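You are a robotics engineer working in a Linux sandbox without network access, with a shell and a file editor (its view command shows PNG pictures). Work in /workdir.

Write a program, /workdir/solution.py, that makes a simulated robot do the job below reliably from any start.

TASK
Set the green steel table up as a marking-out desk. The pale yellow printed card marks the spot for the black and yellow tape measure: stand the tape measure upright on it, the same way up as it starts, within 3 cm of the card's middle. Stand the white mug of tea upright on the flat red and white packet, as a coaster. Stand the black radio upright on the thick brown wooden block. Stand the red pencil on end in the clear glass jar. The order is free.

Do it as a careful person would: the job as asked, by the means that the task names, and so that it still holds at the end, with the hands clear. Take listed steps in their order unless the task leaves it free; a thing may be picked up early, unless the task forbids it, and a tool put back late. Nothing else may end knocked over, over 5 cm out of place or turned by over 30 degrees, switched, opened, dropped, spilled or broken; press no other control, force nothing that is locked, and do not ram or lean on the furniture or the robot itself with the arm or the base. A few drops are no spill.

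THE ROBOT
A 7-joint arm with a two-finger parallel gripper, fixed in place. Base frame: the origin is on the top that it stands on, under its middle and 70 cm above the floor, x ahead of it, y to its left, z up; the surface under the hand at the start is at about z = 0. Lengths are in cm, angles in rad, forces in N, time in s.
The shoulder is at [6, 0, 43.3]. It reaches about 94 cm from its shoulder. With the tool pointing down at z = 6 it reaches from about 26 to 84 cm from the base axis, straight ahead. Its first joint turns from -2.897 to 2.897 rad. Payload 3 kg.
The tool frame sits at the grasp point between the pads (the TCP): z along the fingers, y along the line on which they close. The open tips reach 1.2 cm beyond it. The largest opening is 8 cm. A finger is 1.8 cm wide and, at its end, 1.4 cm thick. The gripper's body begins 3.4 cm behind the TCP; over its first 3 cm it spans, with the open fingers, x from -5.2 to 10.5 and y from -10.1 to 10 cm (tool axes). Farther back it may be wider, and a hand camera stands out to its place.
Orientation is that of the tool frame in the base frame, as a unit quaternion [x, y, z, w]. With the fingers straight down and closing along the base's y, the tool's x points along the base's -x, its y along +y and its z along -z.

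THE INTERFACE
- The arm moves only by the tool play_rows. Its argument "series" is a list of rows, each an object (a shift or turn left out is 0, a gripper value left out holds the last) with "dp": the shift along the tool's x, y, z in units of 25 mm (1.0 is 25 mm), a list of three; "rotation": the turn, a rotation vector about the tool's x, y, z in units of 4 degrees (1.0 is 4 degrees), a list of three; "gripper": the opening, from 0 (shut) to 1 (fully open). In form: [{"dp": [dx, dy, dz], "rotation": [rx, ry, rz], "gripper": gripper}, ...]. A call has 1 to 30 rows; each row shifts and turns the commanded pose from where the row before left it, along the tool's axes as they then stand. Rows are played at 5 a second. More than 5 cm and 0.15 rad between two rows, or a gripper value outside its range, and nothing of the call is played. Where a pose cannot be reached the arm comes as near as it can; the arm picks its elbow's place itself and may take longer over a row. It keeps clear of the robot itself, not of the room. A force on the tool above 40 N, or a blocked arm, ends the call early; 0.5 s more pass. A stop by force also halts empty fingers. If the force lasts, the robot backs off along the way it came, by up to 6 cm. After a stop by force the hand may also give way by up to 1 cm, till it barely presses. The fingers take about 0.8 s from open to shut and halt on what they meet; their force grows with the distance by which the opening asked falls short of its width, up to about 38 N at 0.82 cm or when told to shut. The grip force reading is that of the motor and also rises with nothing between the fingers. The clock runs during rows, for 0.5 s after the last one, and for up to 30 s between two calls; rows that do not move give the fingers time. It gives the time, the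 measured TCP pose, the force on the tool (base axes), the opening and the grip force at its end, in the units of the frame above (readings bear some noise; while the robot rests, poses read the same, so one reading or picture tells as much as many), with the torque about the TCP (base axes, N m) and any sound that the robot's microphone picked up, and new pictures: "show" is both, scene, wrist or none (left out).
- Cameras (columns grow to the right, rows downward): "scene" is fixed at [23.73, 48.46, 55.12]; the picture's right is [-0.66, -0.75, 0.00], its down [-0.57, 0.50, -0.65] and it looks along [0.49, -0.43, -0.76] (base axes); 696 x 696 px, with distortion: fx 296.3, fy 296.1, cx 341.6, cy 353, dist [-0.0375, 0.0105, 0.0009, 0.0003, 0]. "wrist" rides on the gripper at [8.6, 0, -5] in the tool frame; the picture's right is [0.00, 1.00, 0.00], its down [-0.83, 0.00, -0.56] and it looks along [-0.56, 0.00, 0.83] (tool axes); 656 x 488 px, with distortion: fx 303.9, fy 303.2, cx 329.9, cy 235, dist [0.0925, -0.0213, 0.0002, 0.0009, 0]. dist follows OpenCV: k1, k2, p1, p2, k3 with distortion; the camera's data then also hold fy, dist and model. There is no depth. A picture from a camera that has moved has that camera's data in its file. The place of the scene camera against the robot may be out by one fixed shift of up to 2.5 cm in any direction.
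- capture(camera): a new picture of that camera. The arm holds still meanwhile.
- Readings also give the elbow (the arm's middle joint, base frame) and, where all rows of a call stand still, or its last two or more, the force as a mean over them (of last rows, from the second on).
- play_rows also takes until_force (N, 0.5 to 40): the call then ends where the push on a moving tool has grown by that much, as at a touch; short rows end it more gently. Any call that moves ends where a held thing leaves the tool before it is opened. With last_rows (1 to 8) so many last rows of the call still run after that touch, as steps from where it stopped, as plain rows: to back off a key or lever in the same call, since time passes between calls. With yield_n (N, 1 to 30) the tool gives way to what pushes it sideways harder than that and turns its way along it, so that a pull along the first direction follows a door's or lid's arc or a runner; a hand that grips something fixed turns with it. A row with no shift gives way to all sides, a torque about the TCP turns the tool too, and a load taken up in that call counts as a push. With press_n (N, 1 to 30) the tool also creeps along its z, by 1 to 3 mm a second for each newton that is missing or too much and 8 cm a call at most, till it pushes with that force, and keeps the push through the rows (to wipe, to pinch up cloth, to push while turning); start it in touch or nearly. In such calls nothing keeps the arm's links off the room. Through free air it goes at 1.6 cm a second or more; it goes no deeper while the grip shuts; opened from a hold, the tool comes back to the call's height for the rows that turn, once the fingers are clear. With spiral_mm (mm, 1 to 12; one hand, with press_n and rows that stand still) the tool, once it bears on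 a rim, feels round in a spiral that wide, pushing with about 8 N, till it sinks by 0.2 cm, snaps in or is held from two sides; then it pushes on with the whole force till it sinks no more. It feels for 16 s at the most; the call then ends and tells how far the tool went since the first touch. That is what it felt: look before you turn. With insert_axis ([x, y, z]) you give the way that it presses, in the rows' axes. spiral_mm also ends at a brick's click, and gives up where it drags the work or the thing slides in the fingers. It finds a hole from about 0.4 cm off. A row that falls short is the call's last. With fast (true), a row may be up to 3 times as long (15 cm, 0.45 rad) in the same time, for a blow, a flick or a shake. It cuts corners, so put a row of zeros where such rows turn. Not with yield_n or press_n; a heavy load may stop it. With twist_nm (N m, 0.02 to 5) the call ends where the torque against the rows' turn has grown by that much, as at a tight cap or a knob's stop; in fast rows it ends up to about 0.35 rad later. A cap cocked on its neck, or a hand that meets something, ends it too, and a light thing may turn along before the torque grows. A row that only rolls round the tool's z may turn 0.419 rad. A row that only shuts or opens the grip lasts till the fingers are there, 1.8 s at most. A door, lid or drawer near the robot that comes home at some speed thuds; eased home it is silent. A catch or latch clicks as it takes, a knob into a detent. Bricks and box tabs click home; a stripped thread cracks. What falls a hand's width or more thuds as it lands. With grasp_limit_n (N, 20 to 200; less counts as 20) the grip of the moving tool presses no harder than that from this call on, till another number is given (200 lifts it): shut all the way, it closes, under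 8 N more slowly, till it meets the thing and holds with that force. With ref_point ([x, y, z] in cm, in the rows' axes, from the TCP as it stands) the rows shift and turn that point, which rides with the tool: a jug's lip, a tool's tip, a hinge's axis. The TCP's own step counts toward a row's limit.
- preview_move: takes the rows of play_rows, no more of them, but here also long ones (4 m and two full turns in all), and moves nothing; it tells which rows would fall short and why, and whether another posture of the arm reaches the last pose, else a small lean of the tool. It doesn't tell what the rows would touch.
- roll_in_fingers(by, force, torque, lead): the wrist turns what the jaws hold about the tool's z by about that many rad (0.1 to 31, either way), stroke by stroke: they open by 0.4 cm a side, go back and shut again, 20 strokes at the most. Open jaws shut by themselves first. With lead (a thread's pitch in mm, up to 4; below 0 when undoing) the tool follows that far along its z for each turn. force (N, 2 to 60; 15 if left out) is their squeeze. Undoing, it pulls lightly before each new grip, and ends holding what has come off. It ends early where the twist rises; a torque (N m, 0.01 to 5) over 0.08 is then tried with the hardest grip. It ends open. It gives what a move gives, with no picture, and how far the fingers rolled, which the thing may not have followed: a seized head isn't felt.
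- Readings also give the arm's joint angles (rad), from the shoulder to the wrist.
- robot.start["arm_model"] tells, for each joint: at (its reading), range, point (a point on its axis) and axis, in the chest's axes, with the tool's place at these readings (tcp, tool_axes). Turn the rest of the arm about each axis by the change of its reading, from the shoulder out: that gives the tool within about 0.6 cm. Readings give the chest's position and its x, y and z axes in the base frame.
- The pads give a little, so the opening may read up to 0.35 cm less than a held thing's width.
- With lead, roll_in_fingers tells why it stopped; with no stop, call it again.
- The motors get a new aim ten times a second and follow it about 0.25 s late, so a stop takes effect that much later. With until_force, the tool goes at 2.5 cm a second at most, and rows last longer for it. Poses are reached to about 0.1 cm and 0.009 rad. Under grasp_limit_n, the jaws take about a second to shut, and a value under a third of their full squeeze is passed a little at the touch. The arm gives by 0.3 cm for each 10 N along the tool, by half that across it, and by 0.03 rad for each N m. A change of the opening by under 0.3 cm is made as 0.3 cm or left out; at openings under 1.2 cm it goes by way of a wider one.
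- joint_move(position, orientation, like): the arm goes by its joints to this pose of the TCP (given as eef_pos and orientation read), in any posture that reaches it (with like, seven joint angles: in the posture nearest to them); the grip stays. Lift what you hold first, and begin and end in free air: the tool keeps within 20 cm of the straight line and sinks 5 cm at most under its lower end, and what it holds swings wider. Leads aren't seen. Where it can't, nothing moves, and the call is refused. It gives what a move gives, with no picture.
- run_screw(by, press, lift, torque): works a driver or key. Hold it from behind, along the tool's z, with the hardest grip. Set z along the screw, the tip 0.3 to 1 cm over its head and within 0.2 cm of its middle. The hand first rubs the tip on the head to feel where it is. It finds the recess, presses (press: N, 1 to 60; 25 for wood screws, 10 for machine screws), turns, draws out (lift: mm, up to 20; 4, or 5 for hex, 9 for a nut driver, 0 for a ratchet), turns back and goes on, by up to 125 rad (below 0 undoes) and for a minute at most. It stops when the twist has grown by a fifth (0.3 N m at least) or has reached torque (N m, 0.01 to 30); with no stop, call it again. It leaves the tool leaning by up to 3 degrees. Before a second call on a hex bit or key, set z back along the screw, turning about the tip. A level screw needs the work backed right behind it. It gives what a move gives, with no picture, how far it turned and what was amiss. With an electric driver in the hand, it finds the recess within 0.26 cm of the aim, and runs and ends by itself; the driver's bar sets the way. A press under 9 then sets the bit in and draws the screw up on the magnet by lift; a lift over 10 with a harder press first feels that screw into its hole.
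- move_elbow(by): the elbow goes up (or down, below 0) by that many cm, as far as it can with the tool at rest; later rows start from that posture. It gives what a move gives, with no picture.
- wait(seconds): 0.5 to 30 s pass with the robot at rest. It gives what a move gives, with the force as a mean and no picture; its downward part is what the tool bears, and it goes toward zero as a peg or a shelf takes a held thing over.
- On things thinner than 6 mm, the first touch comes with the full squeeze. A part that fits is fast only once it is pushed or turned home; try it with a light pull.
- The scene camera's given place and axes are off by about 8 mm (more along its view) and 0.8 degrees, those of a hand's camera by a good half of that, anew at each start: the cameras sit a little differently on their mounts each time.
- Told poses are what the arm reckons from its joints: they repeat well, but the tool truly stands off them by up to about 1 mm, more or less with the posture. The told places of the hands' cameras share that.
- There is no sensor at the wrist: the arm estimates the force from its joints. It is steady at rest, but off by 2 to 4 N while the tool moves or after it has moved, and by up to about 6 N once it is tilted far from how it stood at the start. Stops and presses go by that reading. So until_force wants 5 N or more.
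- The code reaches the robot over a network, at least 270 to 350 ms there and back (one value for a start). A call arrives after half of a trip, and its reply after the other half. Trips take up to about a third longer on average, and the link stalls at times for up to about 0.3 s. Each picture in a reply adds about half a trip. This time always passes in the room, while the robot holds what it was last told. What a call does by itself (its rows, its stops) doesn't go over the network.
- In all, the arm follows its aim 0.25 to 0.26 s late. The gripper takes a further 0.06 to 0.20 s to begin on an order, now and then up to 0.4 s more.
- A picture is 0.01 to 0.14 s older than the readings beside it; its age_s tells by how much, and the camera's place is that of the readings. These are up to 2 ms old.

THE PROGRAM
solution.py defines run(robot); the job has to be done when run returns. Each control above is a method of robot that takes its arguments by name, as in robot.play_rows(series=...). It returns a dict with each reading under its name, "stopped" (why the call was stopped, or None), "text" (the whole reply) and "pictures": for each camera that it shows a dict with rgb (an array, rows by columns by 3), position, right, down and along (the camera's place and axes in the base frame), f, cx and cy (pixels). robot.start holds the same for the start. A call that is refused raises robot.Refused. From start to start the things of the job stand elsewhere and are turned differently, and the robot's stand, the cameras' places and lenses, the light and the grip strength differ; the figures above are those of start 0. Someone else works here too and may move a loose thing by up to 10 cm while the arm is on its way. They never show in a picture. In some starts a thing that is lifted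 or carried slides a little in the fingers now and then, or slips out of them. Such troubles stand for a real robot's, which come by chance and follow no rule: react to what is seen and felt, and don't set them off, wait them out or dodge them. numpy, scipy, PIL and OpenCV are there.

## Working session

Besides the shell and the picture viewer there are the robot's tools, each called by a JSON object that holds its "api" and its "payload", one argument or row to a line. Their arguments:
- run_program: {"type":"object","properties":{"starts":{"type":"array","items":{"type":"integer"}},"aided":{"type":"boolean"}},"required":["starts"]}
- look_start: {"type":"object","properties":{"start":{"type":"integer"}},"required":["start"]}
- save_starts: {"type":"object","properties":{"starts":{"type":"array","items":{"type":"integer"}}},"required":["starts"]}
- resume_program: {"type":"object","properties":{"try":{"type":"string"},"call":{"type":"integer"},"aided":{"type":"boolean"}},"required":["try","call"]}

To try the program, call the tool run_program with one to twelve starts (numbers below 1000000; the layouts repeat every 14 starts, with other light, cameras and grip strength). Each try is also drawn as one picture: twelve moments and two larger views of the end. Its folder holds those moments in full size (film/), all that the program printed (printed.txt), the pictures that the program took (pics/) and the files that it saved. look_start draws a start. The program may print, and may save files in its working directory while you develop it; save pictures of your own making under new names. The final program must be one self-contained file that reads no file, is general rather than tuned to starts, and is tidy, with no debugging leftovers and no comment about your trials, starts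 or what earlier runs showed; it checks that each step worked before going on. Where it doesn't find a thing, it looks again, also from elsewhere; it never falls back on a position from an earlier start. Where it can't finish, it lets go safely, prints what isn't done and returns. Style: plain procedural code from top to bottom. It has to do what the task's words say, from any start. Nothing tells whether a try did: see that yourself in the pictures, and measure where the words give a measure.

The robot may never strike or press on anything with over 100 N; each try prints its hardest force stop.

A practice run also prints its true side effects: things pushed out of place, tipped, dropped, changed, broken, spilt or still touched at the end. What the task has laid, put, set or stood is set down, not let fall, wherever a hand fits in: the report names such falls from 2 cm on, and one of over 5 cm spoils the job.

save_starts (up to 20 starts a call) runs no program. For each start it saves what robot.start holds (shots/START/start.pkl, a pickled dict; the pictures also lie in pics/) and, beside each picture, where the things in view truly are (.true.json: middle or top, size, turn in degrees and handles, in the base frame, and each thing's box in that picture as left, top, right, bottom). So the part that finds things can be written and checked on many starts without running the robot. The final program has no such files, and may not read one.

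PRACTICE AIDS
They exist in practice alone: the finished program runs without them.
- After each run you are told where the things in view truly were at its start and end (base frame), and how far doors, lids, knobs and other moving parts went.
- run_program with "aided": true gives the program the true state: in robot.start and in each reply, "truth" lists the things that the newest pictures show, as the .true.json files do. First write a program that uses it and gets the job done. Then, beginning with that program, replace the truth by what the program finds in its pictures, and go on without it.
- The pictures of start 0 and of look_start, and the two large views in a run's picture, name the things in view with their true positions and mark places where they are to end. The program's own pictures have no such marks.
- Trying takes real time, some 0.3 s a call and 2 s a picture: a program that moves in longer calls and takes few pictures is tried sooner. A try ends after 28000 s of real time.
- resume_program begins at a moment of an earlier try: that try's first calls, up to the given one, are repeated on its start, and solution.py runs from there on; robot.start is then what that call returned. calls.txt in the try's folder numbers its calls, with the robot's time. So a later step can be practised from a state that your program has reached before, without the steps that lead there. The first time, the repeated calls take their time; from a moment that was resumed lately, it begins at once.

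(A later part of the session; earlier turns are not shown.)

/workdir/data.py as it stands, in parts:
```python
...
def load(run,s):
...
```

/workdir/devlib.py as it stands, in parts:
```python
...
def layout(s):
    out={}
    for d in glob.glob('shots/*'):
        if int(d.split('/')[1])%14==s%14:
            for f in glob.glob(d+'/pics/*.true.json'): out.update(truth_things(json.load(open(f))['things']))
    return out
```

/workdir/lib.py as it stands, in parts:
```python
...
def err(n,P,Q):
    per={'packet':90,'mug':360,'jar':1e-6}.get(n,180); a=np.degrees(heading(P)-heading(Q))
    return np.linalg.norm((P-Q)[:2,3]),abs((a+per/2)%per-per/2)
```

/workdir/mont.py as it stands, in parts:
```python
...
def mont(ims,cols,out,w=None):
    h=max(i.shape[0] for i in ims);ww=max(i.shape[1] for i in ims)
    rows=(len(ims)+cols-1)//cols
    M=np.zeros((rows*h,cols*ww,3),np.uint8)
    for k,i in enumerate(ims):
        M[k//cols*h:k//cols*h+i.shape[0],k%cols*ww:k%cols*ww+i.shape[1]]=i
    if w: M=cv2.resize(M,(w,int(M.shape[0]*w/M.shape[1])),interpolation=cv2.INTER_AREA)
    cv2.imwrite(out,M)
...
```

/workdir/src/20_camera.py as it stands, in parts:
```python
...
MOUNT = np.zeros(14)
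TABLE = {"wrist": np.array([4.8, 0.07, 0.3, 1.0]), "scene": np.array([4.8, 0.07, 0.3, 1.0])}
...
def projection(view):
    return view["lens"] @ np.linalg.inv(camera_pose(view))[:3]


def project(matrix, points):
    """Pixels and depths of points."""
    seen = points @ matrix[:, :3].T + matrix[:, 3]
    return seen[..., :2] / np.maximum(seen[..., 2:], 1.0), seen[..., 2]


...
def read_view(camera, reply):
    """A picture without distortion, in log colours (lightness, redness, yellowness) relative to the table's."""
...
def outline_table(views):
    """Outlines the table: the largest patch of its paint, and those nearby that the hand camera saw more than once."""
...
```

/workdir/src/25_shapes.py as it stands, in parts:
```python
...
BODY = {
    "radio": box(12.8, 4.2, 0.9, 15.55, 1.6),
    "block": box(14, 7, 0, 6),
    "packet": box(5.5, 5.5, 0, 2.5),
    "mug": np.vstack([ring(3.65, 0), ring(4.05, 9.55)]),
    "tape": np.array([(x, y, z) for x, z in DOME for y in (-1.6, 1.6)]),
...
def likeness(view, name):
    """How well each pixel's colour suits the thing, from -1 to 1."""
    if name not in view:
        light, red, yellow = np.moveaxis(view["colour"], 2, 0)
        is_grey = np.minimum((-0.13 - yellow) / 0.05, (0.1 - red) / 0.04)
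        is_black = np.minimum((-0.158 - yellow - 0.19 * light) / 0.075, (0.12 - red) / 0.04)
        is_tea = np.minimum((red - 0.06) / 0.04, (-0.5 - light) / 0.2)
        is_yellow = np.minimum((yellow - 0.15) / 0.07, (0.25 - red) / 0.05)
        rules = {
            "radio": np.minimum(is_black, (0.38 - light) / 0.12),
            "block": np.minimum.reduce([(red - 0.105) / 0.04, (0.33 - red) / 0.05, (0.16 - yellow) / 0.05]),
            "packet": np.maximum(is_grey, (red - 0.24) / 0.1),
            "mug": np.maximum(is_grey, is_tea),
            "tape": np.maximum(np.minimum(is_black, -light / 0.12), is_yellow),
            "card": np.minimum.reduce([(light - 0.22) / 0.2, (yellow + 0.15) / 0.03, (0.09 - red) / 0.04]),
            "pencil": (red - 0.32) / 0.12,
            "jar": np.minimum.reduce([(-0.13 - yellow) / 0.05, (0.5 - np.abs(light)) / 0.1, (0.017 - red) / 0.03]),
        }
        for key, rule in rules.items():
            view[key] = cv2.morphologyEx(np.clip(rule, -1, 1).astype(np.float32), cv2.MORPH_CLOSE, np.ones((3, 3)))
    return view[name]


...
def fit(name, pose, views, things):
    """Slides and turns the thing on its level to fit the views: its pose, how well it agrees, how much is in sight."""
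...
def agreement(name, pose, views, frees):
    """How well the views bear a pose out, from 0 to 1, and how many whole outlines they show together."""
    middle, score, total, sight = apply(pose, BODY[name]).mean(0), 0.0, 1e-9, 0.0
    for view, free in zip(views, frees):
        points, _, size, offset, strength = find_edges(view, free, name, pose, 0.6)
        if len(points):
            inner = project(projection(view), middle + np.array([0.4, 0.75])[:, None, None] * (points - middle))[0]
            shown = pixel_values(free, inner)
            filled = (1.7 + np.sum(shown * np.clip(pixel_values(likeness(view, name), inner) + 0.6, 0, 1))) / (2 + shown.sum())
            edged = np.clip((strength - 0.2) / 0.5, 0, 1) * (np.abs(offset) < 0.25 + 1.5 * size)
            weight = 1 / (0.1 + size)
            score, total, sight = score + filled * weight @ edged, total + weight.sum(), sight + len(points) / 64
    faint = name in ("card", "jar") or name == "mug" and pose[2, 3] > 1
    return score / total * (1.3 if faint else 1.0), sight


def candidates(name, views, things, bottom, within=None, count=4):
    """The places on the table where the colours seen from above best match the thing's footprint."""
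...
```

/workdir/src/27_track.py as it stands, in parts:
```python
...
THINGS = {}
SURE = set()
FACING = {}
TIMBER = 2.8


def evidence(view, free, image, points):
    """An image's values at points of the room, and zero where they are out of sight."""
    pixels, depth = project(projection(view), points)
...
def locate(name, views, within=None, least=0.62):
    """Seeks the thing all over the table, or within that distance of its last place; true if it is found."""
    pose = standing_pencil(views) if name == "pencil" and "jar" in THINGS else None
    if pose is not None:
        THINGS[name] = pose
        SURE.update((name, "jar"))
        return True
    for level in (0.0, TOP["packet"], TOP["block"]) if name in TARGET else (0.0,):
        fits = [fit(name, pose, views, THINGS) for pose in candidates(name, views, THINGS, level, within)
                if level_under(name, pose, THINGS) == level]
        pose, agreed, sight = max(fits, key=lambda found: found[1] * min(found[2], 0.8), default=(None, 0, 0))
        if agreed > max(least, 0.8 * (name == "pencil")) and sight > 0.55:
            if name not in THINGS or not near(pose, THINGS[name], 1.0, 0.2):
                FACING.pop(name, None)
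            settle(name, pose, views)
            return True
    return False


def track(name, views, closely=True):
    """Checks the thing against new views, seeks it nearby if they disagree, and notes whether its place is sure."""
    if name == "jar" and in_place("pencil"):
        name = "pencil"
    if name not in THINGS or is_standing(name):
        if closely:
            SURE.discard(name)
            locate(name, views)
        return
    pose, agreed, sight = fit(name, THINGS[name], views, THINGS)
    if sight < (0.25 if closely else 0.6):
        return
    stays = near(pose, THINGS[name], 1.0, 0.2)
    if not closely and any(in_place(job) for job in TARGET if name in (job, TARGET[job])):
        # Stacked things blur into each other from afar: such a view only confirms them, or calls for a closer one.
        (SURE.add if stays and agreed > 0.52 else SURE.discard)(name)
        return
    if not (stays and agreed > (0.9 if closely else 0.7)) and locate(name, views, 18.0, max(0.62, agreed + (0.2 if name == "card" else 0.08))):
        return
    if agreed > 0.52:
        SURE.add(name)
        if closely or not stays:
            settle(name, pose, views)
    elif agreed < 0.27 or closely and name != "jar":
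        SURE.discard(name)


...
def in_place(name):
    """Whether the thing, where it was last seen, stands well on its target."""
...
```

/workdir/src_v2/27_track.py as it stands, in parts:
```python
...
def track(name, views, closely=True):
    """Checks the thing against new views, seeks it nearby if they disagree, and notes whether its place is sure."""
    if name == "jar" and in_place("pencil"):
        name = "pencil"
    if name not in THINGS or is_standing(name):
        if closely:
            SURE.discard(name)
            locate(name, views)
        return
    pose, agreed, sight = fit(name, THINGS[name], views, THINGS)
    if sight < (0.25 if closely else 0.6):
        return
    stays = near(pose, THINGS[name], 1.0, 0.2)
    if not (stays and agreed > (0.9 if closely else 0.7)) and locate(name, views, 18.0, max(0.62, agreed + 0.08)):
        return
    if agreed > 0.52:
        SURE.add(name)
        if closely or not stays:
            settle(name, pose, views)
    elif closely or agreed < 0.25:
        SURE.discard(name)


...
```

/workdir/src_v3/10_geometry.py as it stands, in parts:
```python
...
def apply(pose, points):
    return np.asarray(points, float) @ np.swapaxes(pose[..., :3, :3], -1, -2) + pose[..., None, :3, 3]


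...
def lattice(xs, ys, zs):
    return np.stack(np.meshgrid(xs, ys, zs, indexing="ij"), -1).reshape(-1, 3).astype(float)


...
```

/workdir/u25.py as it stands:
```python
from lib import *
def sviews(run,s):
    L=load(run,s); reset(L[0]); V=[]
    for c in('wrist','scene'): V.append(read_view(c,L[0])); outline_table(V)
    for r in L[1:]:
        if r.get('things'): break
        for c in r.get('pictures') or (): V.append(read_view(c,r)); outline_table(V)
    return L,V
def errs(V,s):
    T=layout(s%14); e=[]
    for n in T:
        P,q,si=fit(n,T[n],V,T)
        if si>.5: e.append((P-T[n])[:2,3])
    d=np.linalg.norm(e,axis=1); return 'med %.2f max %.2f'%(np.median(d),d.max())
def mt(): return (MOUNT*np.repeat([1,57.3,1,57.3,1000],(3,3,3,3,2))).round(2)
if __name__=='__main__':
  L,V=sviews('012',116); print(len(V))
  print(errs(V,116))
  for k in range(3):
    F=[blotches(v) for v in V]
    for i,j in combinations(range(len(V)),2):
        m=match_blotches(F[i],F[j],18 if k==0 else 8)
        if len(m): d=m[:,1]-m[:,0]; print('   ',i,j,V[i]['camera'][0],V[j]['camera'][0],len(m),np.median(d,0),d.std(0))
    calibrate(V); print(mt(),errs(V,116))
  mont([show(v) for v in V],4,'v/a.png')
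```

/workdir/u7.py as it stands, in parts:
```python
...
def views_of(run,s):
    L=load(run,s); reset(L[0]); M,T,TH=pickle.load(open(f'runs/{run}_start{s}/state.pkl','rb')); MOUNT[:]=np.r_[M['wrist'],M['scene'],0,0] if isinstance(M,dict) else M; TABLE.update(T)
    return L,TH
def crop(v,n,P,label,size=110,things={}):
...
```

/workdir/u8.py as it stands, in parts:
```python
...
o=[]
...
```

```bash
cd /workdir && cat > u44.py <<'E'
from u25 import *
import re
runs=[re.search(r'(\d+)_start(\d+)',f).groups() for f in sorted(glob.glob('runs/01[1-4]_start*/dev.txt')+glob.glob('runs/007_start*/dev.txt'))]
for run,s in runs[int(sys.argv[1])::2]:
    s=int(s); L,V=sviews(run,s); M,T0,_=pickle.load(open(f'runs/{run}_start{s}/state.pkl','rb'))
    MOUNT[:]=np.r_[M['wrist'],M['scene'],0,0] if isinstance(M,dict) else M
    outline_table(V); T=layout(s%14); known={}; o=[]
    for n in BODY:
        if n not in T: o.append('   -        '); continue
        fits=[fit(n,p,V,known) for p in candidates(n,V,known,0.0)]
        right=[k for k,f in enumerate(fits) if err(n,f[0],T[n])[0]<1.5]
        wrong=max([f[1] for k,f in enumerate(fits) if err(n,f[0],T[n])[0]>3]+[0])
        o.append('%s %.2f/%.2f '%(right[0] if right else 'X',fit(n,T[n],V,known)[1],wrong)); known[n]=T[n]
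    print('%3d %2d'%(s,s%14),*o,flush=True)
E
export OMP_NUM_THREADS=1; (python u44.py 0 > v/o0.txt 2>&1 &  python u44.py 1 > v/o1.txt 2>&1; wait); echo "radio block packet mug tape card pencil jar"; cat v/o0.txt v/o1.txt | sort -n -k2
```

```text
radio block packet mug tape card pencil jar
  0  0 0 0.86/0.34  0 0.97/0.42  0 0.97/0.28  0 0.94/0.33  0 0.91/0.30  0 1.29/0.49  0 1.00/0.00  0 1.21/0.33 
112  0 0 0.85/0.32  0 0.99/0.45  0 0.98/0.31  0 0.90/0.28  0 0.91/0.35  0 1.29/0.46  0 1.00/0.00  0 1.22/0.33 
126  0 0 0.81/0.27  0 0.95/0.51  0 0.93/0.26  0 0.77/0.27  0 0.93/0.23  0 0.98/0.45  0 0.95/0.69  0 1.22/0.31 
140  0 0 0.79/0.28  0 0.95/0.47  0 0.95/0.27  0 0.91/0.34  0 0.93/0.29  0 1.28/0.42  0 0.99/0.00  0 1.23/0.33 
113  1 0 0.93/0.48  0 1.00/0.37  0 0.93/0.29  0 0.90/0.32  0 0.87/0.27  0 1.21/0.48  0 1.00/0.00     -        
127  1 0 0.83/0.34  0 1.00/0.48  0 0.97/0.24  0 0.88/0.36  0 0.87/0.29  X 0.71/0.50  0 1.00/0.00     -        
  2  2 0 0.84/0.45  0 0.99/0.39  0 0.98/0.31  0 0.81/0.53  0 0.89/0.47  0 1.30/0.51  0 1.00/0.57     -        
114  2 0 0.86/0.35  0 1.00/0.58  0 0.99/0.18  0 0.84/0.35  0 0.90/0.35  0 1.29/0.43  0 1.00/0.59     -        
128  2 0 0.82/0.31  0 1.00/0.59  0 0.96/0.27  0 0.87/0.29  0 0.89/0.30  0 1.26/0.61  0 1.00/0.56     -        
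  3  3 0 0.82/0.40  0 1.00/0.55  0 0.96/0.26  0 0.95/0.28  0 0.85/0.31  0 1.27/0.41  0 1.00/0.57     -        
115  3 0 0.87/0.28  0 1.00/0.55  0 0.94/0.14  1 0.89/0.50  0 0.86/0.35  0 1.10/0.45  0 1.00/0.59     -        
129  3 0 0.87/0.45  0 0.99/0.55  0 0.99/0.27  0 0.95/0.31  0 0.89/0.33  0 1.29/0.47  0 1.00/0.59     -        
  4  4 0 0.87/0.39  0 0.99/0.52  0 0.96/0.23  0 0.95/0.32  0 0.83/0.37  0 1.29/0.57  0 1.00/0.56  0 1.22/0.45 
116  4 0 0.87/0.37  0 0.98/0.49  0 0.97/0.22  0 0.90/0.37  0 0.82/0.38  0 1.29/0.57  0 1.00/0.62  0 1.11/0.32 
130  4 0 0.83/0.40  0 1.00/0.52  0 0.96/0.25  0 0.89/0.21  0 0.83/0.31  0 1.29/0.57  0 1.00/0.00  0 1.26/0.21 
144  4 0 0.85/0.44  0 0.98/0.38  0 0.94/0.19  0 0.89/0.33  0 0.80/0.27  0 1.28/0.60  0 0.98/0.56  0 1.22/0.40 
  5  5 0 0.71/0.21  0 0.96/0.48  0 0.98/0.15  0 0.79/0.41  0 0.92/0.31  0 1.29/0.42  0 0.99/0.56  0 1.25/0.38 
117  5 0 0.78/0.29  0 0.96/0.52  0 0.98/0.16  0 0.81/0.40  0 0.91/0.02  0 1.29/0.47  0 0.99/0.66  0 1.23/0.39 
131  5 0 0.80/0.23  0 0.96/0.53  0 0.96/0.14  0 0.78/0.40  0 0.90/0.06  0 1.28/0.46  0 0.98/0.58  0 1.24/0.42 
104  6 0 0.77/0.33  0 1.00/0.43  0 0.93/0.20  0 0.95/0.38  0 0.86/0.39  X 0.78/0.57  0 1.00/0.60     -        
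118  6 0 0.84/0.33  0 1.00/0.43  0 0.96/0.20  0 0.94/0.37  0 0.80/0.39  0 1.14/0.48  0 1.00/0.00     -        
  7  7 0 0.95/0.38  0 0.99/0.55  0 0.99/0.25  0 0.86/0.40  0 0.93/0.26  0 1.29/0.42  0 1.00/0.57  0 1.24/0.37 
105  7 0 0.90/0.36  0 0.98/0.54  0 0.97/0.22  0 0.88/0.21  0 0.93/0.21  0 1.30/0.42  0 1.00/0.57  0 1.21/0.38 
119  7 0 0.90/0.28  0 1.00/0.55  0 0.96/0.32  0 0.85/0.34  0 0.94/0.25  0 1.30/0.43  0 0.99/0.00  0 1.28/0.40 
133  7 0 0.82/0.32  0 0.97/0.54  0 0.95/0.15  0 0.81/0.21  0 0.92/0.22  0 1.30/0.57  0 1.00/0.00  0 1.29/0.32 
  8  8 0 0.90/0.56  0 0.99/0.44  0 0.97/0.24  0 0.90/0.39  0 0.84/0.37  0 1.29/0.52  0 0.99/0.56  0 1.21/0.42 
120  8 0 0.85/0.46  0 1.00/0.45  0 0.94/0.29  0 0.87/0.22  0 0.90/0.27  0 1.29/0.42  0 0.99/0.50  0 1.20/0.28 
107  9 0 0.86/0.36  0 0.99/0.38  0 0.98/0.36  0 0.83/0.29  0 0.80/0.39  0 1.25/0.61  0 1.00/0.60  0 0.97/0.50 
121  9 0 0.89/0.33  0 0.99/0.38  0 0.99/0.35  0 0.90/0.36  0 0.80/0.37  0 1.24/0.65  0 1.00/0.00  0 1.16/0.40 
135  9 0 0.89/0.46  0 0.99/0.40  0 0.97/0.38  0 0.84/0.36  0 0.80/0.33  0 1.26/0.63  0 1.00/0.57  0 1.01/0.38 
108 10 0 0.87/0.43  0 0.97/0.46  0 0.97/0.20  0 0.86/0.34  0 0.90/0.42  0 1.30/0.44  0 1.00/0.56  0 1.08/0.49 
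122 10 0 0.89/0.48  0 0.97/0.48  0 0.97/0.21  0 0.90/0.27  0 0.87/0.34  0 1.29/0.44  0 1.00/0.00  0 1.12/0.52 
136 10 0 0.92/0.52  0 0.98/0.47  0 0.95/0.23  0 0.91/0.38  0 0.90/0.36  0 0.91/0.49  0 1.00/0.00  0 1.23/0.40 
109 11 0 0.88/0.48  0 0.99/0.43  0 0.95/0.28  0 0.87/0.27  0 0.90/0.45  0 1.28/0.71  0 0.96/0.67     -        
123 11 0 0.90/0.49  0 1.00/0.35  0 0.98/0.26  0 0.90/0.34  0 0.87/0.22  0 1.28/0.73  0 0.97/0.67     -        
124 12 0 0.88/0.52  0 1.00/0.51  0 0.96/0.25  0 0.94/0.38  0 0.86/0.29  0 1.28/0.34  0 1.00/0.50  0 1.17/0.80 
138 12 0 0.81/0.43  0 1.00/0.00  0 0.97/0.20  0 0.92/0.34  0 0.80/0.42  0 1.29/0.40  0 1.00/0.47  0 1.23/0.74 
111 13 0 0.89/0.55  0 0.99/0.54  0 0.97/0.24  0 0.95/0.33  0 0.83/0.33  0 1.28/0.65  0 1.00/0.00  0 1.01/0.52 
125 13 0 0.81/0.50  0 1.00/0.49  0 0.97/0.24  0 0.93/0.40  0 0.76/0.31  0 1.27/0.63  0 1.00/0.00  0 1.09/0.48 
```

```bash
cd /workdir && cat > u45.py <<'E'
from u25 import *
from u7 import crop
ims=[]
for run,s in (('014',127),('011',104),('014',136),('013',126),('012',115),('013',118)):
    L,V=sviews(run,s); M,T0,_=pickle.load(open(f'runs/{run}_start{s}/state.pkl','rb'))
    MOUNT[:]=np.r_[M['wrist'],M['scene'],0,0] if isinstance(M,dict) else M
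    T=layout(s%14); o=[]; print(s,TABLE['wrist'],TABLE['scene'])
    for v in V:
        P,q,si=fit('card',T['card'],[v],T)
        if si>.6:
            px,_=project(projection(v),apply(T['card'],lattice(np.linspace(-5.5,5.5,12),(-3.1,3.1),(0.1,))))
            c=np.median(v['colour'][px[:,1].astype(int),px[:,0].astype(int)],0)
            print('  ',v['camera'],'%.2f'%q,c); o.append(crop(v,'card',T['card'],'%d %s q%.2f'%(s,v['camera'][0],q),70))
    ims+=(o+[o[-1]*0]*8)[:8]
mont(ims,16,'v/a.png')
E
OMP_NUM_THREADS=1 python u45.py
```

```text
127 [    4.96     0.04     0.3  11105.62] [   4.81    0.09    0.38 5638.57]
   wrist 0.42 [ 0.58 -0.03 -0.19]
   scene 1.30 [ 0.58 -0.03 -0.13]
   scene 1.03 [ 0.61 -0.03 -0.15]
   wrist 0.28 [ 0.56 -0.04 -0.19]
   wrist 0.45 [ 0.58 -0.04 -0.17]
   wrist 0.47 [ 0.53 -0.04 -0.19]
   wrist 0.91 [ 0.59 -0.04 -0.15]
   scene 1.03 [ 0.62 -0.03 -0.15]
104 [    4.82     0.07     0.35 13754.99] [   5.01    0.06    0.33 4355.93]
   wrist 0.48 [ 0.68 -0.05 -0.17]
   scene 0.56 [ 0.48 -0.06 -0.15]
   scene 0.50 [ 0.47 -0.06 -0.17]
   wrist 0.79 [ 0.61 -0.04 -0.16]
   wrist 0.95 [ 0.58 -0.04 -0.15]
   wrist 1.04 [ 0.58 -0.04 -0.15]
   wrist 1.22 [ 0.58 -0.04 -0.14]
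   scene 0.47 [ 0.51 -0.06 -0.16]
136 [   4.79    0.02    0.27 8206.2 ] [   5.      0.02    0.24 7138.2 ]
   scene 0.59 [ 0.51 -0.01 -0.17]
   scene 0.49 [ 0.56 -0.02 -0.2 ]
   wrist 1.30 [ 0.65  0.01 -0.09]
   wrist 1.30 [ 0.66  0.01 -0.09]
   wrist 1.30 [ 0.63  0.01 -0.08]
   scene 0.51 [ 0.57 -0.02 -0.2 ]
126 [    4.98     0.01     0.24 14999.67] [   4.95   -0.01    0.2  5695.24]
   wrist 1.29 [ 0.61 -0.01 -0.09]
   scene 1.30 [ 0.51  0.01 -0.05]
   wrist 0.43 [ 0.5  -0.01 -0.19]
   wrist 1.29 [ 0.58 -0.01 -0.11]
   wrist 0.39 [ 0.54 -0.01 -0.2 ]
   wrist 1.30 [ 0.64 -0.   -0.09]
   wrist 0.75 [ 0.59 -0.01 -0.16]
   scene 1.30 [ 0.54  0.01 -0.06]
115 [    4.93     0.05     0.26 13850.5 ] [   5.02    0.04    0.24 6020.28]
   wrist 1.27 [ 0.62 -0.03 -0.14]
   scene 1.29 [ 0.42 -0.02 -0.1 ]
   scene 1.09 [ 0.42 -0.03 -0.12]
   wrist 0.88 [ 0.6  -0.05 -0.15]
   wrist 0.43 [ 0.57 -0.05 -0.18]
   wrist 1.26 [ 0.59 -0.02 -0.14]
   wrist 1.30 [ 0.56 -0.01 -0.13]
   wrist 1.28 [ 0.59 -0.01 -0.13]
   scene 1.03 [ 0.45 -0.03 -0.12]
118 [    4.92     0.01     0.25 12960.11] [   4.83    0.04    0.28 5158.81]
   wrist 1.11 [ 0.65 -0.03 -0.14]
   scene 1.30 [ 0.57  0.01 -0.09]
   scene 1.30 [ 0.59  0.01 -0.1 ]
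   wrist 1.30 [ 0.63 -0.01 -0.11]
   wrist 1.20 [ 0.6  -0.02 -0.13]
   wrist 1.23 [ 0.58 -0.01 -0.13]
   wrist 1.30 [ 0.62 -0.01 -0.11]
   scene 1.30 [ 0.58  0.01 -0.09]
   wrist 0.87 [ 0.58 -0.01 -0.15]
```

View /workdir/v/a.png

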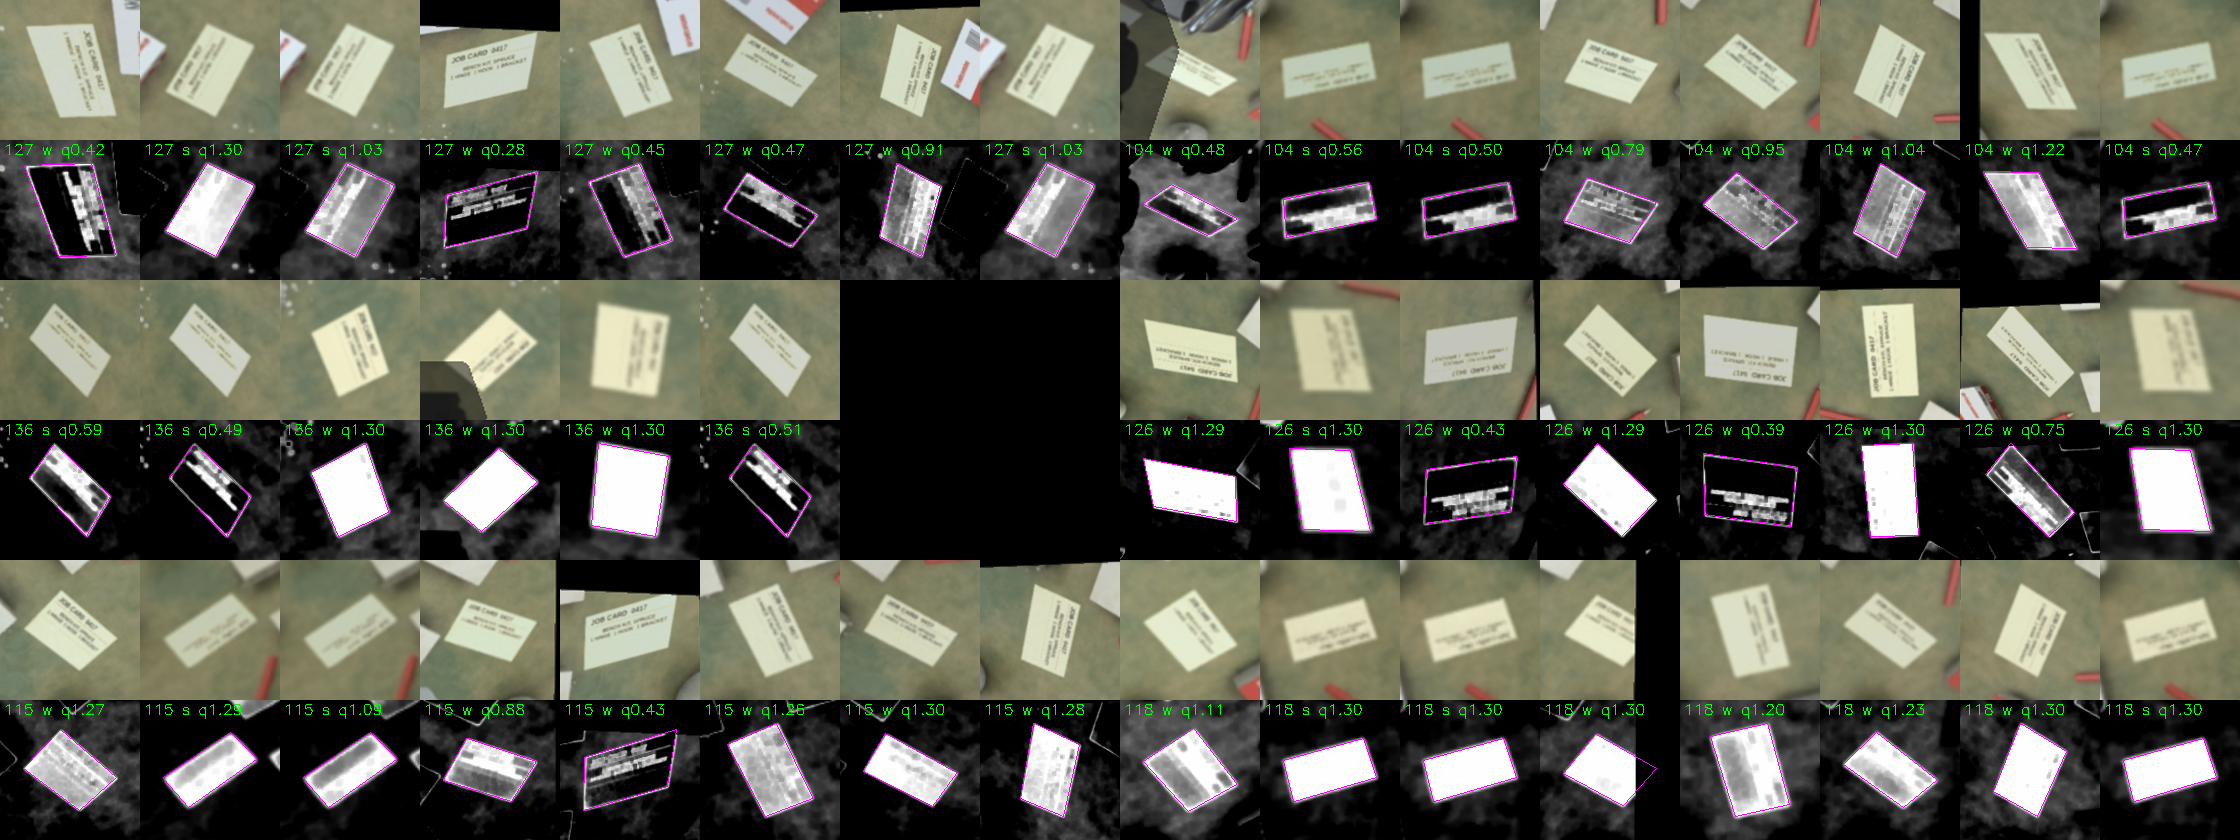

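```bash
cd /workdir && cat > u46.py <<'E'
from u25 import *
import re
runs=[re.search(r'(\d+)_start(\d+)',f).groups() for f in sorted(glob.glob('runs/01[1-4]_start*/dev.txt')+glob.glob('runs/007_start*/dev.txt'))]
def setrule(V,lim,w):
    for v in V:
        likeness(v,'card'); light,red,yellow=np.moveaxis(v['colour'],2,0)
        r=np.minimum.reduce([(light - 0.22) / 0.2, (yellow + lim) / w, (0.09 - red) / 0.04])
        v['card']=cv2.morphologyEx(np.clip(r,-1,1).astype(np.float32),cv2.MORPH_CLOSE,np.ones((3,3)))
for run,s in runs[int(sys.argv[1])::2]:
    s=int(s); L,V=sviews(run,s); M,T0,_=pickle.load(open(f'runs/{run}_start{s}/state.pkl','rb'))
    MOUNT[:]=np.r_[M['wrist'],M['scene'],0,0] if isinstance(M,dict) else M
    outline_table(V); T=layout(s%14); known={k:T[k] for k in ('radio','block','packet','mug','tape')}; o=[]; n='card'
    for lim,w in ((.15,.03),(.19,.05),(.22,.05),(.3,.05)):
        setrule(V,lim,w)
        fits=[fit(n,p,V,known) for p in candidates(n,V,known,0.0)]
        right=[k for k,f in enumerate(fits) if err(n,f[0],T[n])[0]<1.5]
        wrong=max([f[1] for k,f in enumerate(fits) if err(n,f[0],T[n])[0]>3]+[0])
        single=[f[1] for f in (fit(n,T[n],[v],known) for v in V) if f[2]>.55]
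        o.append('%s %.2f(%.2f)/%.2f  '%(right[0] if right else 'X',fit(n,T[n],V,known)[1],min(single),wrong))
    print('%3d %2d'%(s,s%14),*o,flush=True)
E
export OMP_NUM_THREADS=1; (python u46.py 0 > v/o0.txt 2>&1 &  python u46.py 1 > v/o1.txt 2>&1; wait); cat v/o0.txt v/o1.txt | sort -n -k2
```

```text
  0  0 0 1.29(1.28)/0.49   0 1.29(1.28)/0.86   0 1.29(1.28)/0.86   0 1.29(1.28)/0.73  
112  0 0 1.29(1.27)/0.46   0 1.29(1.27)/0.83   0 1.29(1.27)/0.86   0 1.29(1.27)/0.86  
126  0 0 0.98(0.39)/0.45   0 1.16(0.79)/0.84   0 1.28(1.22)/0.86   0 1.29(1.29)/0.82  
140  0 0 1.28(1.21)/0.42   0 1.29(1.29)/0.84   0 1.29(1.29)/0.87   0 1.29(1.29)/0.79  
113  1 0 1.21(0.80)/0.48   0 1.29(1.28)/0.46   0 1.29(1.28)/0.84   0 1.29(1.28)/0.83  
127  1 X 0.71(0.28)/0.50   0 1.13(0.85)/0.44   0 1.29(1.26)/0.85   0 1.29(1.28)/0.76  
  2  2 0 1.30(1.30)/0.51   0 1.30(1.30)/0.50   0 1.30(1.30)/0.86   0 1.30(1.30)/0.93  
114  2 0 1.29(1.28)/0.43   0 1.30(1.29)/0.43   0 1.30(1.29)/1.04   0 1.30(1.29)/1.05  
128  2 0 1.26(0.95)/0.61   0 1.29(1.29)/0.59   0 1.29(1.29)/0.58   0 1.29(1.29)/0.69  
  3  3 0 1.27(1.29)/0.41   0 1.28(1.29)/0.52   0 1.28(1.29)/0.56   0 1.28(1.29)/0.71  
115  3 0 1.10(0.43)/0.45   0 1.28(1.14)/0.45   0 1.29(1.29)/1.00   0 1.29(1.29)/1.01  
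129  3 0 1.29(1.27)/0.47   0 1.29(1.27)/0.50   0 1.29(1.27)/0.69   0 1.29(1.27)/0.84  
  4  4 0 1.29(1.28)/0.57   0 1.29(1.28)/0.81   0 1.29(1.28)/0.85   0 1.29(1.28)/0.57  
116  4 0 1.29(1.28)/0.57   0 1.29(1.29)/0.67   0 1.29(1.29)/0.69   0 1.29(1.29)/0.67  
130  4 0 1.29(1.27)/0.57   0 1.29(1.27)/0.57   0 1.29(1.27)/0.58   0 1.29(1.27)/0.48  
144  4 0 1.28(1.26)/0.60   0 1.28(1.26)/0.72   0 1.28(1.26)/0.71   0 1.28(1.26)/0.71  
  5  5 0 1.29(1.29)/0.42   0 1.29(1.29)/0.95   0 1.29(1.29)/0.96   0 1.29(1.29)/0.96  
117  5 0 1.29(1.28)/0.47   0 1.29(1.28)/0.81   0 1.29(1.28)/0.90   0 1.29(1.28)/0.89  
131  5 0 1.28(1.27)/0.46   0 1.28(1.27)/0.74   0 1.28(1.27)/0.76   0 1.28(1.27)/0.90  
104  6 X 0.78(0.47)/0.57   0 1.21(0.99)/0.68   0 1.29(1.28)/0.93   0 1.30(1.29)/0.94  
118  6 0 1.14(0.87)/0.48   0 1.25(1.30)/0.48   0 1.29(1.30)/1.05   0 1.30(1.30)/1.05  
  7  7 0 1.29(1.29)/0.42   0 1.29(1.29)/0.65   0 1.29(1.29)/0.64   0 1.29(1.29)/0.64  
105  7 0 1.30(1.30)/0.42   0 1.30(1.30)/0.40   0 1.30(1.30)/0.65   0 1.30(1.30)/0.62  
119  7 0 1.30(1.29)/0.43   0 1.30(1.29)/0.90   0 1.30(1.29)/0.90   0 1.30(1.29)/0.90  
133  7 0 1.30(1.29)/0.57   0 1.30(1.29)/0.69   0 1.30(1.29)/0.58   0 1.30(1.29)/0.57  
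  8  8 0 1.29(1.28)/0.52   0 1.29(1.28)/0.69   0 1.29(1.28)/0.86   0 1.29(1.28)/0.85  
120  8 0 1.29(1.27)/0.42   0 1.29(1.27)/0.62   0 1.29(1.27)/0.60   0 1.29(1.27)/0.52  
107  9 0 1.25(1.22)/0.61   0 1.29(1.26)/0.69   0 1.29(1.27)/0.73   0 1.29(1.27)/0.73  
121  9 0 1.24(1.21)/0.65   0 1.25(1.20)/0.65   0 1.27(1.20)/0.75   0 1.27(1.20)/0.81  
135  9 0 1.26(1.23)/0.63   0 1.29(1.27)/0.72   0 1.29(1.27)/0.76   0 1.29(1.27)/0.77  
108 10 0 1.30(1.30)/0.44   0 1.30(1.30)/0.74   0 1.30(1.30)/0.73   0 1.30(1.30)/0.68  
122 10 0 1.29(1.23)/0.44   0 1.29(1.23)/0.78   0 1.29(1.23)/0.81   0 1.29(1.23)/0.70  
136 10 0 0.91(0.49)/0.49   0 1.12(0.81)/0.63   0 1.28(1.22)/0.75   0 1.30(1.30)/0.64  
109 11 0 1.28(1.22)/0.71   0 1.28(1.22)/0.85   0 1.28(1.22)/0.94   1 1.28(1.22)/0.92  
123 11 0 1.28(1.24)/0.73   0 1.28(1.24)/0.84   0 1.28(1.24)/0.84   0 1.28(1.24)/0.58  
124 12 0 1.28(1.27)/0.34   0 1.28(1.27)/0.65   0 1.28(1.27)/0.82   0 1.28(1.27)/0.82  
138 12 0 1.29(1.27)/0.40   0 1.29(1.27)/0.38   0 1.29(1.27)/0.59   0 1.29(1.27)/0.54  
111 13 0 1.28(1.27)/0.65   0 1.30(1.28)/0.85   0 1.30(1.30)/0.66   0 1.30(1.30)/0.66  
125 13 0 1.27(1.25)/0.63   0 1.29(1.28)/0.66   0 1.29(1.28)/0.79   0 1.29(1.28)/0.61  
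```

```bash
cd /workdir && python - <<'E'
p='src/25_shapes.py'; s=open(p).read()
s=s.replace("(yellow + 0.15) / 0.03, (0.09 - red)","(yellow + 0.21) / 0.05, (0.09 - red)")
s=s.replace('faint = name in ("card", "jar") or name == "mug"','faint = name == "jar" or name == "mug"')
open(p,'w').write(s)
p='src/27_track.py'; s=open(p).read()
s=s.replace('if agreed > max(least, 0.8 * (name == "pencil")) and sight > 0.55:','if agreed > max(least, STRICT.get(name, 0.0)) and sight > 0.55:')
s=s.replace('max(0.62, agreed + (0.2 if name == "card" else 0.08))','max(0.62, agreed + 0.08)')
s=s.replace('TIMBER = 2.8\n','TIMBER = 2.8\n\n# The packet\'s red band looks much like the pencil, and the end of a plank like the card.\nSTRICT = {"pencil": 0.8, "card": 0.85}\n')
open(p,'w').write(s)
E
cat > u47.py <<'E'
from u7 import *
import re
runs=[re.search(r'(\d+)_start(\d+)',f).groups() for f in sorted(glob.glob('runs/01[2-4]_start*/dev.txt'))]
for run,s in runs[int(sys.argv[1])::2]:
    s=int(s); L,TH=views_of(run,s); T=layout(s%14); o=[];jumps=[]; n=0
    for r in L:
        if r.get('pictures') and 'card' in (r.get('things') or {}):
            V=[read_view(c,r) for c in r['pictures']]; THINGS.clear(); THINGS.update(r['things']); THINGS['card']=T['card']; SURE.clear()
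            P,q,si=fit('card',T['card'],V,THINGS); n+=1
            if si>.25 and q<.8: o.append('#%d q%.2f s%.1f%s'%(r['n'],q,si,'T' if in_place('tape') else ''))
            track('card',V)
            if err('card',THINGS['card'],T['card'])[0]>.8: jumps.append((r['n'],round(err('card',THINGS['card'],T['card'])[0],1)))
    print(s,n,*o,'JUMPS',jumps,flush=True)
E
export OMP_NUM_THREADS=1; (python u47.py 0 > v/o0.txt 2>&1 &  python u47.py 1 > v/o1.txt 2>&1; wait); cat v/o0.txt v/o1.txt | sort -n | cut -c1-300
```

```text
112 31 #116 q0.73 s0.9T #121 q0.74 s1.3T #123 q0.72 s1.3T #125 q0.74 s0.9T JUMPS [(125, np.float64(16.9))]
113 32 #58 q0.68 s0.9T #65 q0.74 s1.2T #82 q0.31 s0.4T #85 q0.47 s0.3T #90 q0.59 s0.9T #119 q0.60 s0.9T #121 q0.62 s0.7T JUMPS []
114 33 #110 q0.67 s0.8 #113 q0.59 s0.5T #118 q0.77 s1.4T #120 q0.79 s1.4T #122 q0.74 s0.5T JUMPS []
115 45 #154 q0.77 s0.7T JUMPS []
116 33 #108 q0.68 s0.8T #113 q0.68 s0.8T #115 q0.72 s0.8T #117 q0.74 s0.9T JUMPS []
117 32 #98 q0.73 s0.6T #100 q0.66 s0.5T #122 q0.71 s0.9T JUMPS []
118 34 #117 q0.61 s0.7T #126 q0.73 s0.3T JUMPS []
119 39 #135 q0.69 s0.8 #138 q0.65 s0.6T JUMPS []
120 38 #126 q0.75 s0.7 #129 q0.58 s0.7T #134 q0.72 s1.5T #136 q0.71 s1.6T #138 q0.71 s1.6T JUMPS []
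121 39 #77 q0.64 s0.6T JUMPS []
122 40 #141 q0.76 s0.8T JUMPS []
123 37 #125 q0.70 s0.6T #134 q0.78 s1.5T JUMPS []
124 48 #136 q0.75 s0.8 #139 q0.64 s0.7T #144 q0.63 s0.8T #146 q0.70 s0.8T #148 q0.80 s0.7T #154 q0.79 s0.7T #156 q0.79 s0.7T #161 q0.79 s0.7T #175 q0.80 s0.7T #177 q0.69 s1.2T #181 q0.65 s0.7T #184 q0.78 s0.7T #188 q0.66 s0.7T JUMPS []
125 31 #109 q0.80 s0.8T #111 q0.70 s1.2T JUMPS []
126 53 #177 q0.79 s0.9T #188 q0.68 s0.4T #190 q0.68 s0.4T #192 q0.69 s0.4T #196 q0.68 s0.4T #202 q0.78 s0.8T #206 q0.79 s0.8T #215 q0.69 s0.4T JUMPS [(135, np.float64(18.4)), (192, np.float64(18.5)), (215, np.float64(18.4))]
127 31 #58 q0.68 s0.6T #78 q0.74 s0.8T #82 q0.59 s0.8T #85 q0.63 s0.8T #90 q0.71 s1.7T #96 q0.80 s0.7T #98 q0.79 s0.7T #105 q0.76 s0.7T #109 q0.76 s0.7T #116 q0.77 s0.8T JUMPS []
128 34 #116 q0.78 s1.0T #121 q0.73 s1.3T #123 q0.73 s1.4T #125 q0.75 s0.7T JUMPS []
129 41 #137 q0.76 s0.9T #146 q0.75 s0.7T JUMPS []
130 42 #38 q0.77 s1.0 #70 q0.79 s0.8 #141 q0.77 s0.8T #146 q0.78 s1.4T #148 q0.75 s1.5T #150 q0.79 s0.8T JUMPS []
131 52 #84 q0.64 s0.6T #86 q0.50 s0.5T #92 q0.79 s0.3T #98 q0.80 s0.3T #107 q0.80 s1.1T #111 q0.62 s0.9T #113 q0.51 s0.8T #115 q0.45 s0.6T #119 q0.51 s0.7T #128 q0.70 s0.8T #130 q0.56 s0.8T #132 q0.51 s0.7T #142 q0.77 s0.8T #144 q0.69 s0.7T #146 q0.63 s0.7T #187 q0.71 s0.8T JUMPS []
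133 195 #37 q0.56 s1.5 #43 q0.77 s2.0 #45 q0.00 s0.5 #51 q0.00 s1.0 #53 q0.00 s1.0 #55 q0.00 s1.0 #61 q0.00 s1.0 #63 q0.00 s1.0 #65 q0.00 s1.0 #67 q0.00 s0.8 #69 q0.00 s0.7 #71 q0.06 s0.7 #81 q0.76 s1.2 #85 q0.00 s1.0 #87 q0.01 s1.0 #89 q0.00 s1.0 #95 q0.00 s1.0 #97 q0.00 s1.0 #99 q0.00 s1.0 #101 q0
135 200 #49 q0.79 s0.6 #52 q0.74 s0.6T #65 q0.78 s0.6T #67 q0.74 s0.6T #71 q0.73 s0.8T #83 q0.80 s1.7T #101 q0.76 s0.7T #102 q0.75 s0.7T #103 q0.75 s0.7T #108 q0.04 s0.3T #110 q0.62 s0.7T #112 q0.00 s0.4T #114 q0.73 s0.5T #116 q0.78 s0.7T #120 q0.00 s0.8T #122 q0.01 s1.0T #126 q0.00 s0.5T #132 q0.01
136 52 #150 q0.77 s0.8T #152 q0.78 s0.8T JUMPS []
138 41 #136 q0.70 s0.8 #139 q0.69 s0.7T #148 q0.73 s1.2T JUMPS []
140 32 #112 q0.72 s0.9T #117 q0.68 s1.2T #119 q0.67 s1.2T #121 q0.77 s0.7T JUMPS []
144 57 #181 q0.73 s1.0T JUMPS []
```

```bash
cd /workdir && python - <<'E'
p='src/25_shapes.py'; s=open(p).read()
s=s.replace('faint = name == "jar" or name == "mug"','faint = name in ("card", "jar") or name == "mug"')
open(p,'w').write(s)
p='src/27_track.py'; s=open(p).read()
s=s.replace('"card": 0.85','"card": 1.15')
open(p,'w').write(s)
E
cat > u48.py <<'E'
# best false card per single look, with the true card hidden from the search
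from u7 import *
import re
runs=[re.search(r'(\d+)_start(\d+)',f).groups() for f in sorted(glob.glob('runs/01[2-4]_start*/dev.txt'))]
ims=[]
for run,s in runs[int(sys.argv[1])::2]:
    s=int(s)
    if s in (133,135): continue
    L,TH=views_of(run,s); T=layout(s%14); o=[]
    for r in L:
        if r.get('pictures') and 'card' in (r.get('things') or {}):
            V=[read_view(c,r) for c in r['pictures']]; TT=dict(r['things'],card=T['card'])
            for p in candidates('card',V,TT,0.0,30.):
                P,q,si=fit('card',p,V,TT)
                if err('card',P,T['card'])[0]>3 and q>1.05 and si>.55:
                    o.append('#%d q%.2f s%.2f'%(r['n'],q,si)); ims.append(crop(V[-1],'card',P,'%d q%.2f s%.2f'%(s,q,si),70))
    print(s,*o,flush=True)
pickle.dump([i for i in ims if i is not None],open('v/i%s.pkl'%sys.argv[1],'wb'))
E
export OMP_NUM_THREADS=1; (python u48.py 0 > v/o0.txt 2>&1 &  python u48.py 1 > v/o1.txt 2>&1; wait); cat v/o0.txt v/o1.txt | sort -n | cut -c1-300; python -c "
from lib import *
I=pickle.load(open('v/i0.pkl','rb'))+pickle.load(open('v/i1.pkl','rb')); mont(I[::max(1,len(I)//28)][:28],14,'v/a.png')"
```

```text
112 #30 q1.16 s0.77 #34 q1.16 s0.77 #38 q1.05 s1.00 #38 q1.13 s0.77 #41 q1.13 s0.77 #52 q1.05 s1.00 #54 q1.14 s0.77 #58 q1.14 s0.77 #62 q1.15 s0.77 #65 q1.16 s0.77 #74 q1.15 s0.77 #76 q1.17 s0.77 #78 q1.15 s0.77 #82 q1.15 s0.77 #86 q1.15 s0.77 #90 q1.14 s0.77 #101 q1.13 s0.77 #103 q1.13 s0.77 #105 q
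113 #43 q1.10 s0.80
114 #19 q1.06 s1.00 #19 q1.05 s1.00 #21 q1.07 s0.98 #27 q1.06 s1.00 #34 q1.06 s1.00 #45 q1.07 s1.00 #47 q1.05 s1.00 #49 q1.05 s1.00 #49 q1.08 s1.00 #53 q1.08 s1.00 #53 q1.07 s1.00 #60 q1.08 s1.00 #69 q1.06 s1.00 #69 q1.06 s1.00 #71 q1.09 s0.97 #73 q1.08 s0.92 #73 q1.06 s1.00 #77 q1.06 s1.00 #77 q1.0
115 #31 q1.06 s1.00 #43 q1.11 s1.28 #43 q1.06 s1.00 #55 q1.11 s1.30 #59 q1.06 s1.00 #61 q1.06 s1.00 #61 q1.06 s1.00 #63 q1.05 s1.00 #63 q1.06 s1.00 #63 q1.06 s1.00 #67 q1.05 s1.00 #67 q1.06 s1.00 #71 q1.06 s1.00 #83 q1.06 s1.00 #83 q1.05 s1.25 #85 q1.06 s1.00 #85 q1.18 s0.78 #87 q1.06 s1.00 #87 q1.1
116 #89 q1.12 s1.22 #113 q1.12 s1.22 #115 q1.11 s1.33 #115 q1.06 s0.95
117
118 #85 q1.07 s1.00 #89 q1.07 s1.00 #98 q1.07 s1.00 #102 q1.07 s1.00 #104 q1.07 s1.00 #106 q1.08 s1.00 #110 q1.07 s1.00 #114 q1.07 s1.00 #117 q1.07 s1.00
119
120 #15 q1.07 s1.00 #15 q1.07 s1.00 #15 q1.06 s1.00 #17 q1.07 s1.00 #17 q1.07 s1.00 #17 q1.06 s1.00 #19 q1.07 s1.00 #19 q1.07 s1.00 #19 q1.06 s1.00 #25 q1.07 s1.00 #25 q1.07 s1.00 #25 q1.06 s1.00 #29 q1.07 s1.00 #29 q1.07 s1.00 #29 q1.05 s1.00 #31 q1.07 s1.00 #31 q1.07 s1.00 #31 q1.06 s1.00 #36 q1.0
121
122
123
124 #144 q1.08 s0.88 #146 q1.09 s0.83
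125 #107 q1.07 s0.95 #109 q1.08 s0.92
126 #38 q1.11 s1.11 #42 q1.07 s1.00 #50 q1.29 s0.67 #54 q1.29 s0.67 #54 q1.06 s1.00 #56 q1.28 s0.81 #56 q1.29 s0.67 #58 q1.28 s0.69 #58 q1.29 s0.67 #62 q1.28 s0.73 #62 q1.29 s0.67 #64 q1.27 s0.73 #64 q1.29 s0.67 #68 q1.27 s0.81 #68 q1.29 s0.67 #71 q1.27 s0.78 #71 q1.29 s0.67 #76 q1.11 s0.78 #85 q1.2
127
128 #29 q1.05 s1.00 #33 q1.05 s1.00 #36 q1.05 s1.00 #49 q1.06 s1.00 #51 q1.06 s1.00 #53 q1.06 s1.00 #53 q1.07 s1.00 #57 q1.07 s1.00 #57 q1.06 s1.00 #64 q1.06 s1.00 #73 q1.07 s0.97 #75 q1.07 s1.00 #77 q1.07 s1.00 #81 q1.05 s1.00 #84 q1.05 s1.00 #84 q1.13 s0.84 #88 q1.06 s1.00 #88 q1.19 s0.73 #105 q1.
129 #27 q1.06 s0.92 #31 q1.06 s1.00 #34 q1.07 s1.00 #43 q1.07 s1.00 #45 q1.07 s1.00 #47 q1.08 s1.00 #51 q1.07 s1.00 #55 q1.06 s1.00 #58 q1.06 s1.00 #71 q1.11 s1.23 #95 q1.05 s1.00 #97 q1.06 s1.00 #99 q1.05 s1.00 #103 q1.05 s1.00 #107 q1.05 s1.00 #109 q1.05 s1.00 #111 q1.05 s1.00 #122 q1.05 s1.00 #12
130 #15 q1.05 s1.00 #38 q1.06 s1.00 #47 q1.06 s1.00 #49 q1.06 s1.00 #51 q1.06 s1.00 #54 q1.06 s1.00 #63 q1.05 s1.00 #65 q1.06 s1.00 #67 q1.06 s1.00 #70 q1.06 s1.00 #79 q1.05 s1.00 #81 q1.06 s1.00 #83 q1.06 s1.00 #87 q1.06 s1.00 #90 q1.06 s1.00 #126 q1.06 s1.00 #128 q1.05 s1.00 #130 q1.05 s1.00 #134 
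131 #58 q1.29 s0.58 #60 q1.29 s0.58 #62 q1.29 s0.58 #84 q1.29 s0.56 #92 q1.29 s0.58 #96 q1.29 s0.58 #98 q1.29 s0.58 #100 q1.29 s0.58 #102 q1.29 s0.58 #111 q1.29 s0.58 #113 q1.29 s0.58 #115 q1.29 s0.58 #119 q1.29 s0.58 #124 q1.29 s0.58 #128 q1.29 s0.58 #130 q1.29 s0.58 #132 q1.29 s0.58 #142 q1.29 s0.
136 #23 q1.29 s0.70 #41 q1.06 s1.00 #49 q1.06 s1.00
138
140 #45 q1.06 s1.00 #47 q1.06 s0.94 #62 q1.06 s1.00 #97 q1.06 s0.98 #99 q1.07 s1.00 #101 q1.29 s0.75
144 #15 q1.05 s1.55 #17 q1.27 s0.61 #28 q1.27 s0.72 #32 q1.27 s0.72 #32 q1.29 s0.56 #38 q1.08 s1.00 #50 q1.28 s0.72 #50 q1.29 s0.56 #52 q1.28 s0.72 #52 q1.29 s0.56 #54 q1.28 s0.72 #57 q1.28 s0.72 #57 q1.29 s0.56 #66 q1.28 s0.72 #66 q1.29 s0.56 #68 q1.28 s0.72 #68 q1.29 s0.56 #70 q1.28 s0.72 #74 q1.2
```

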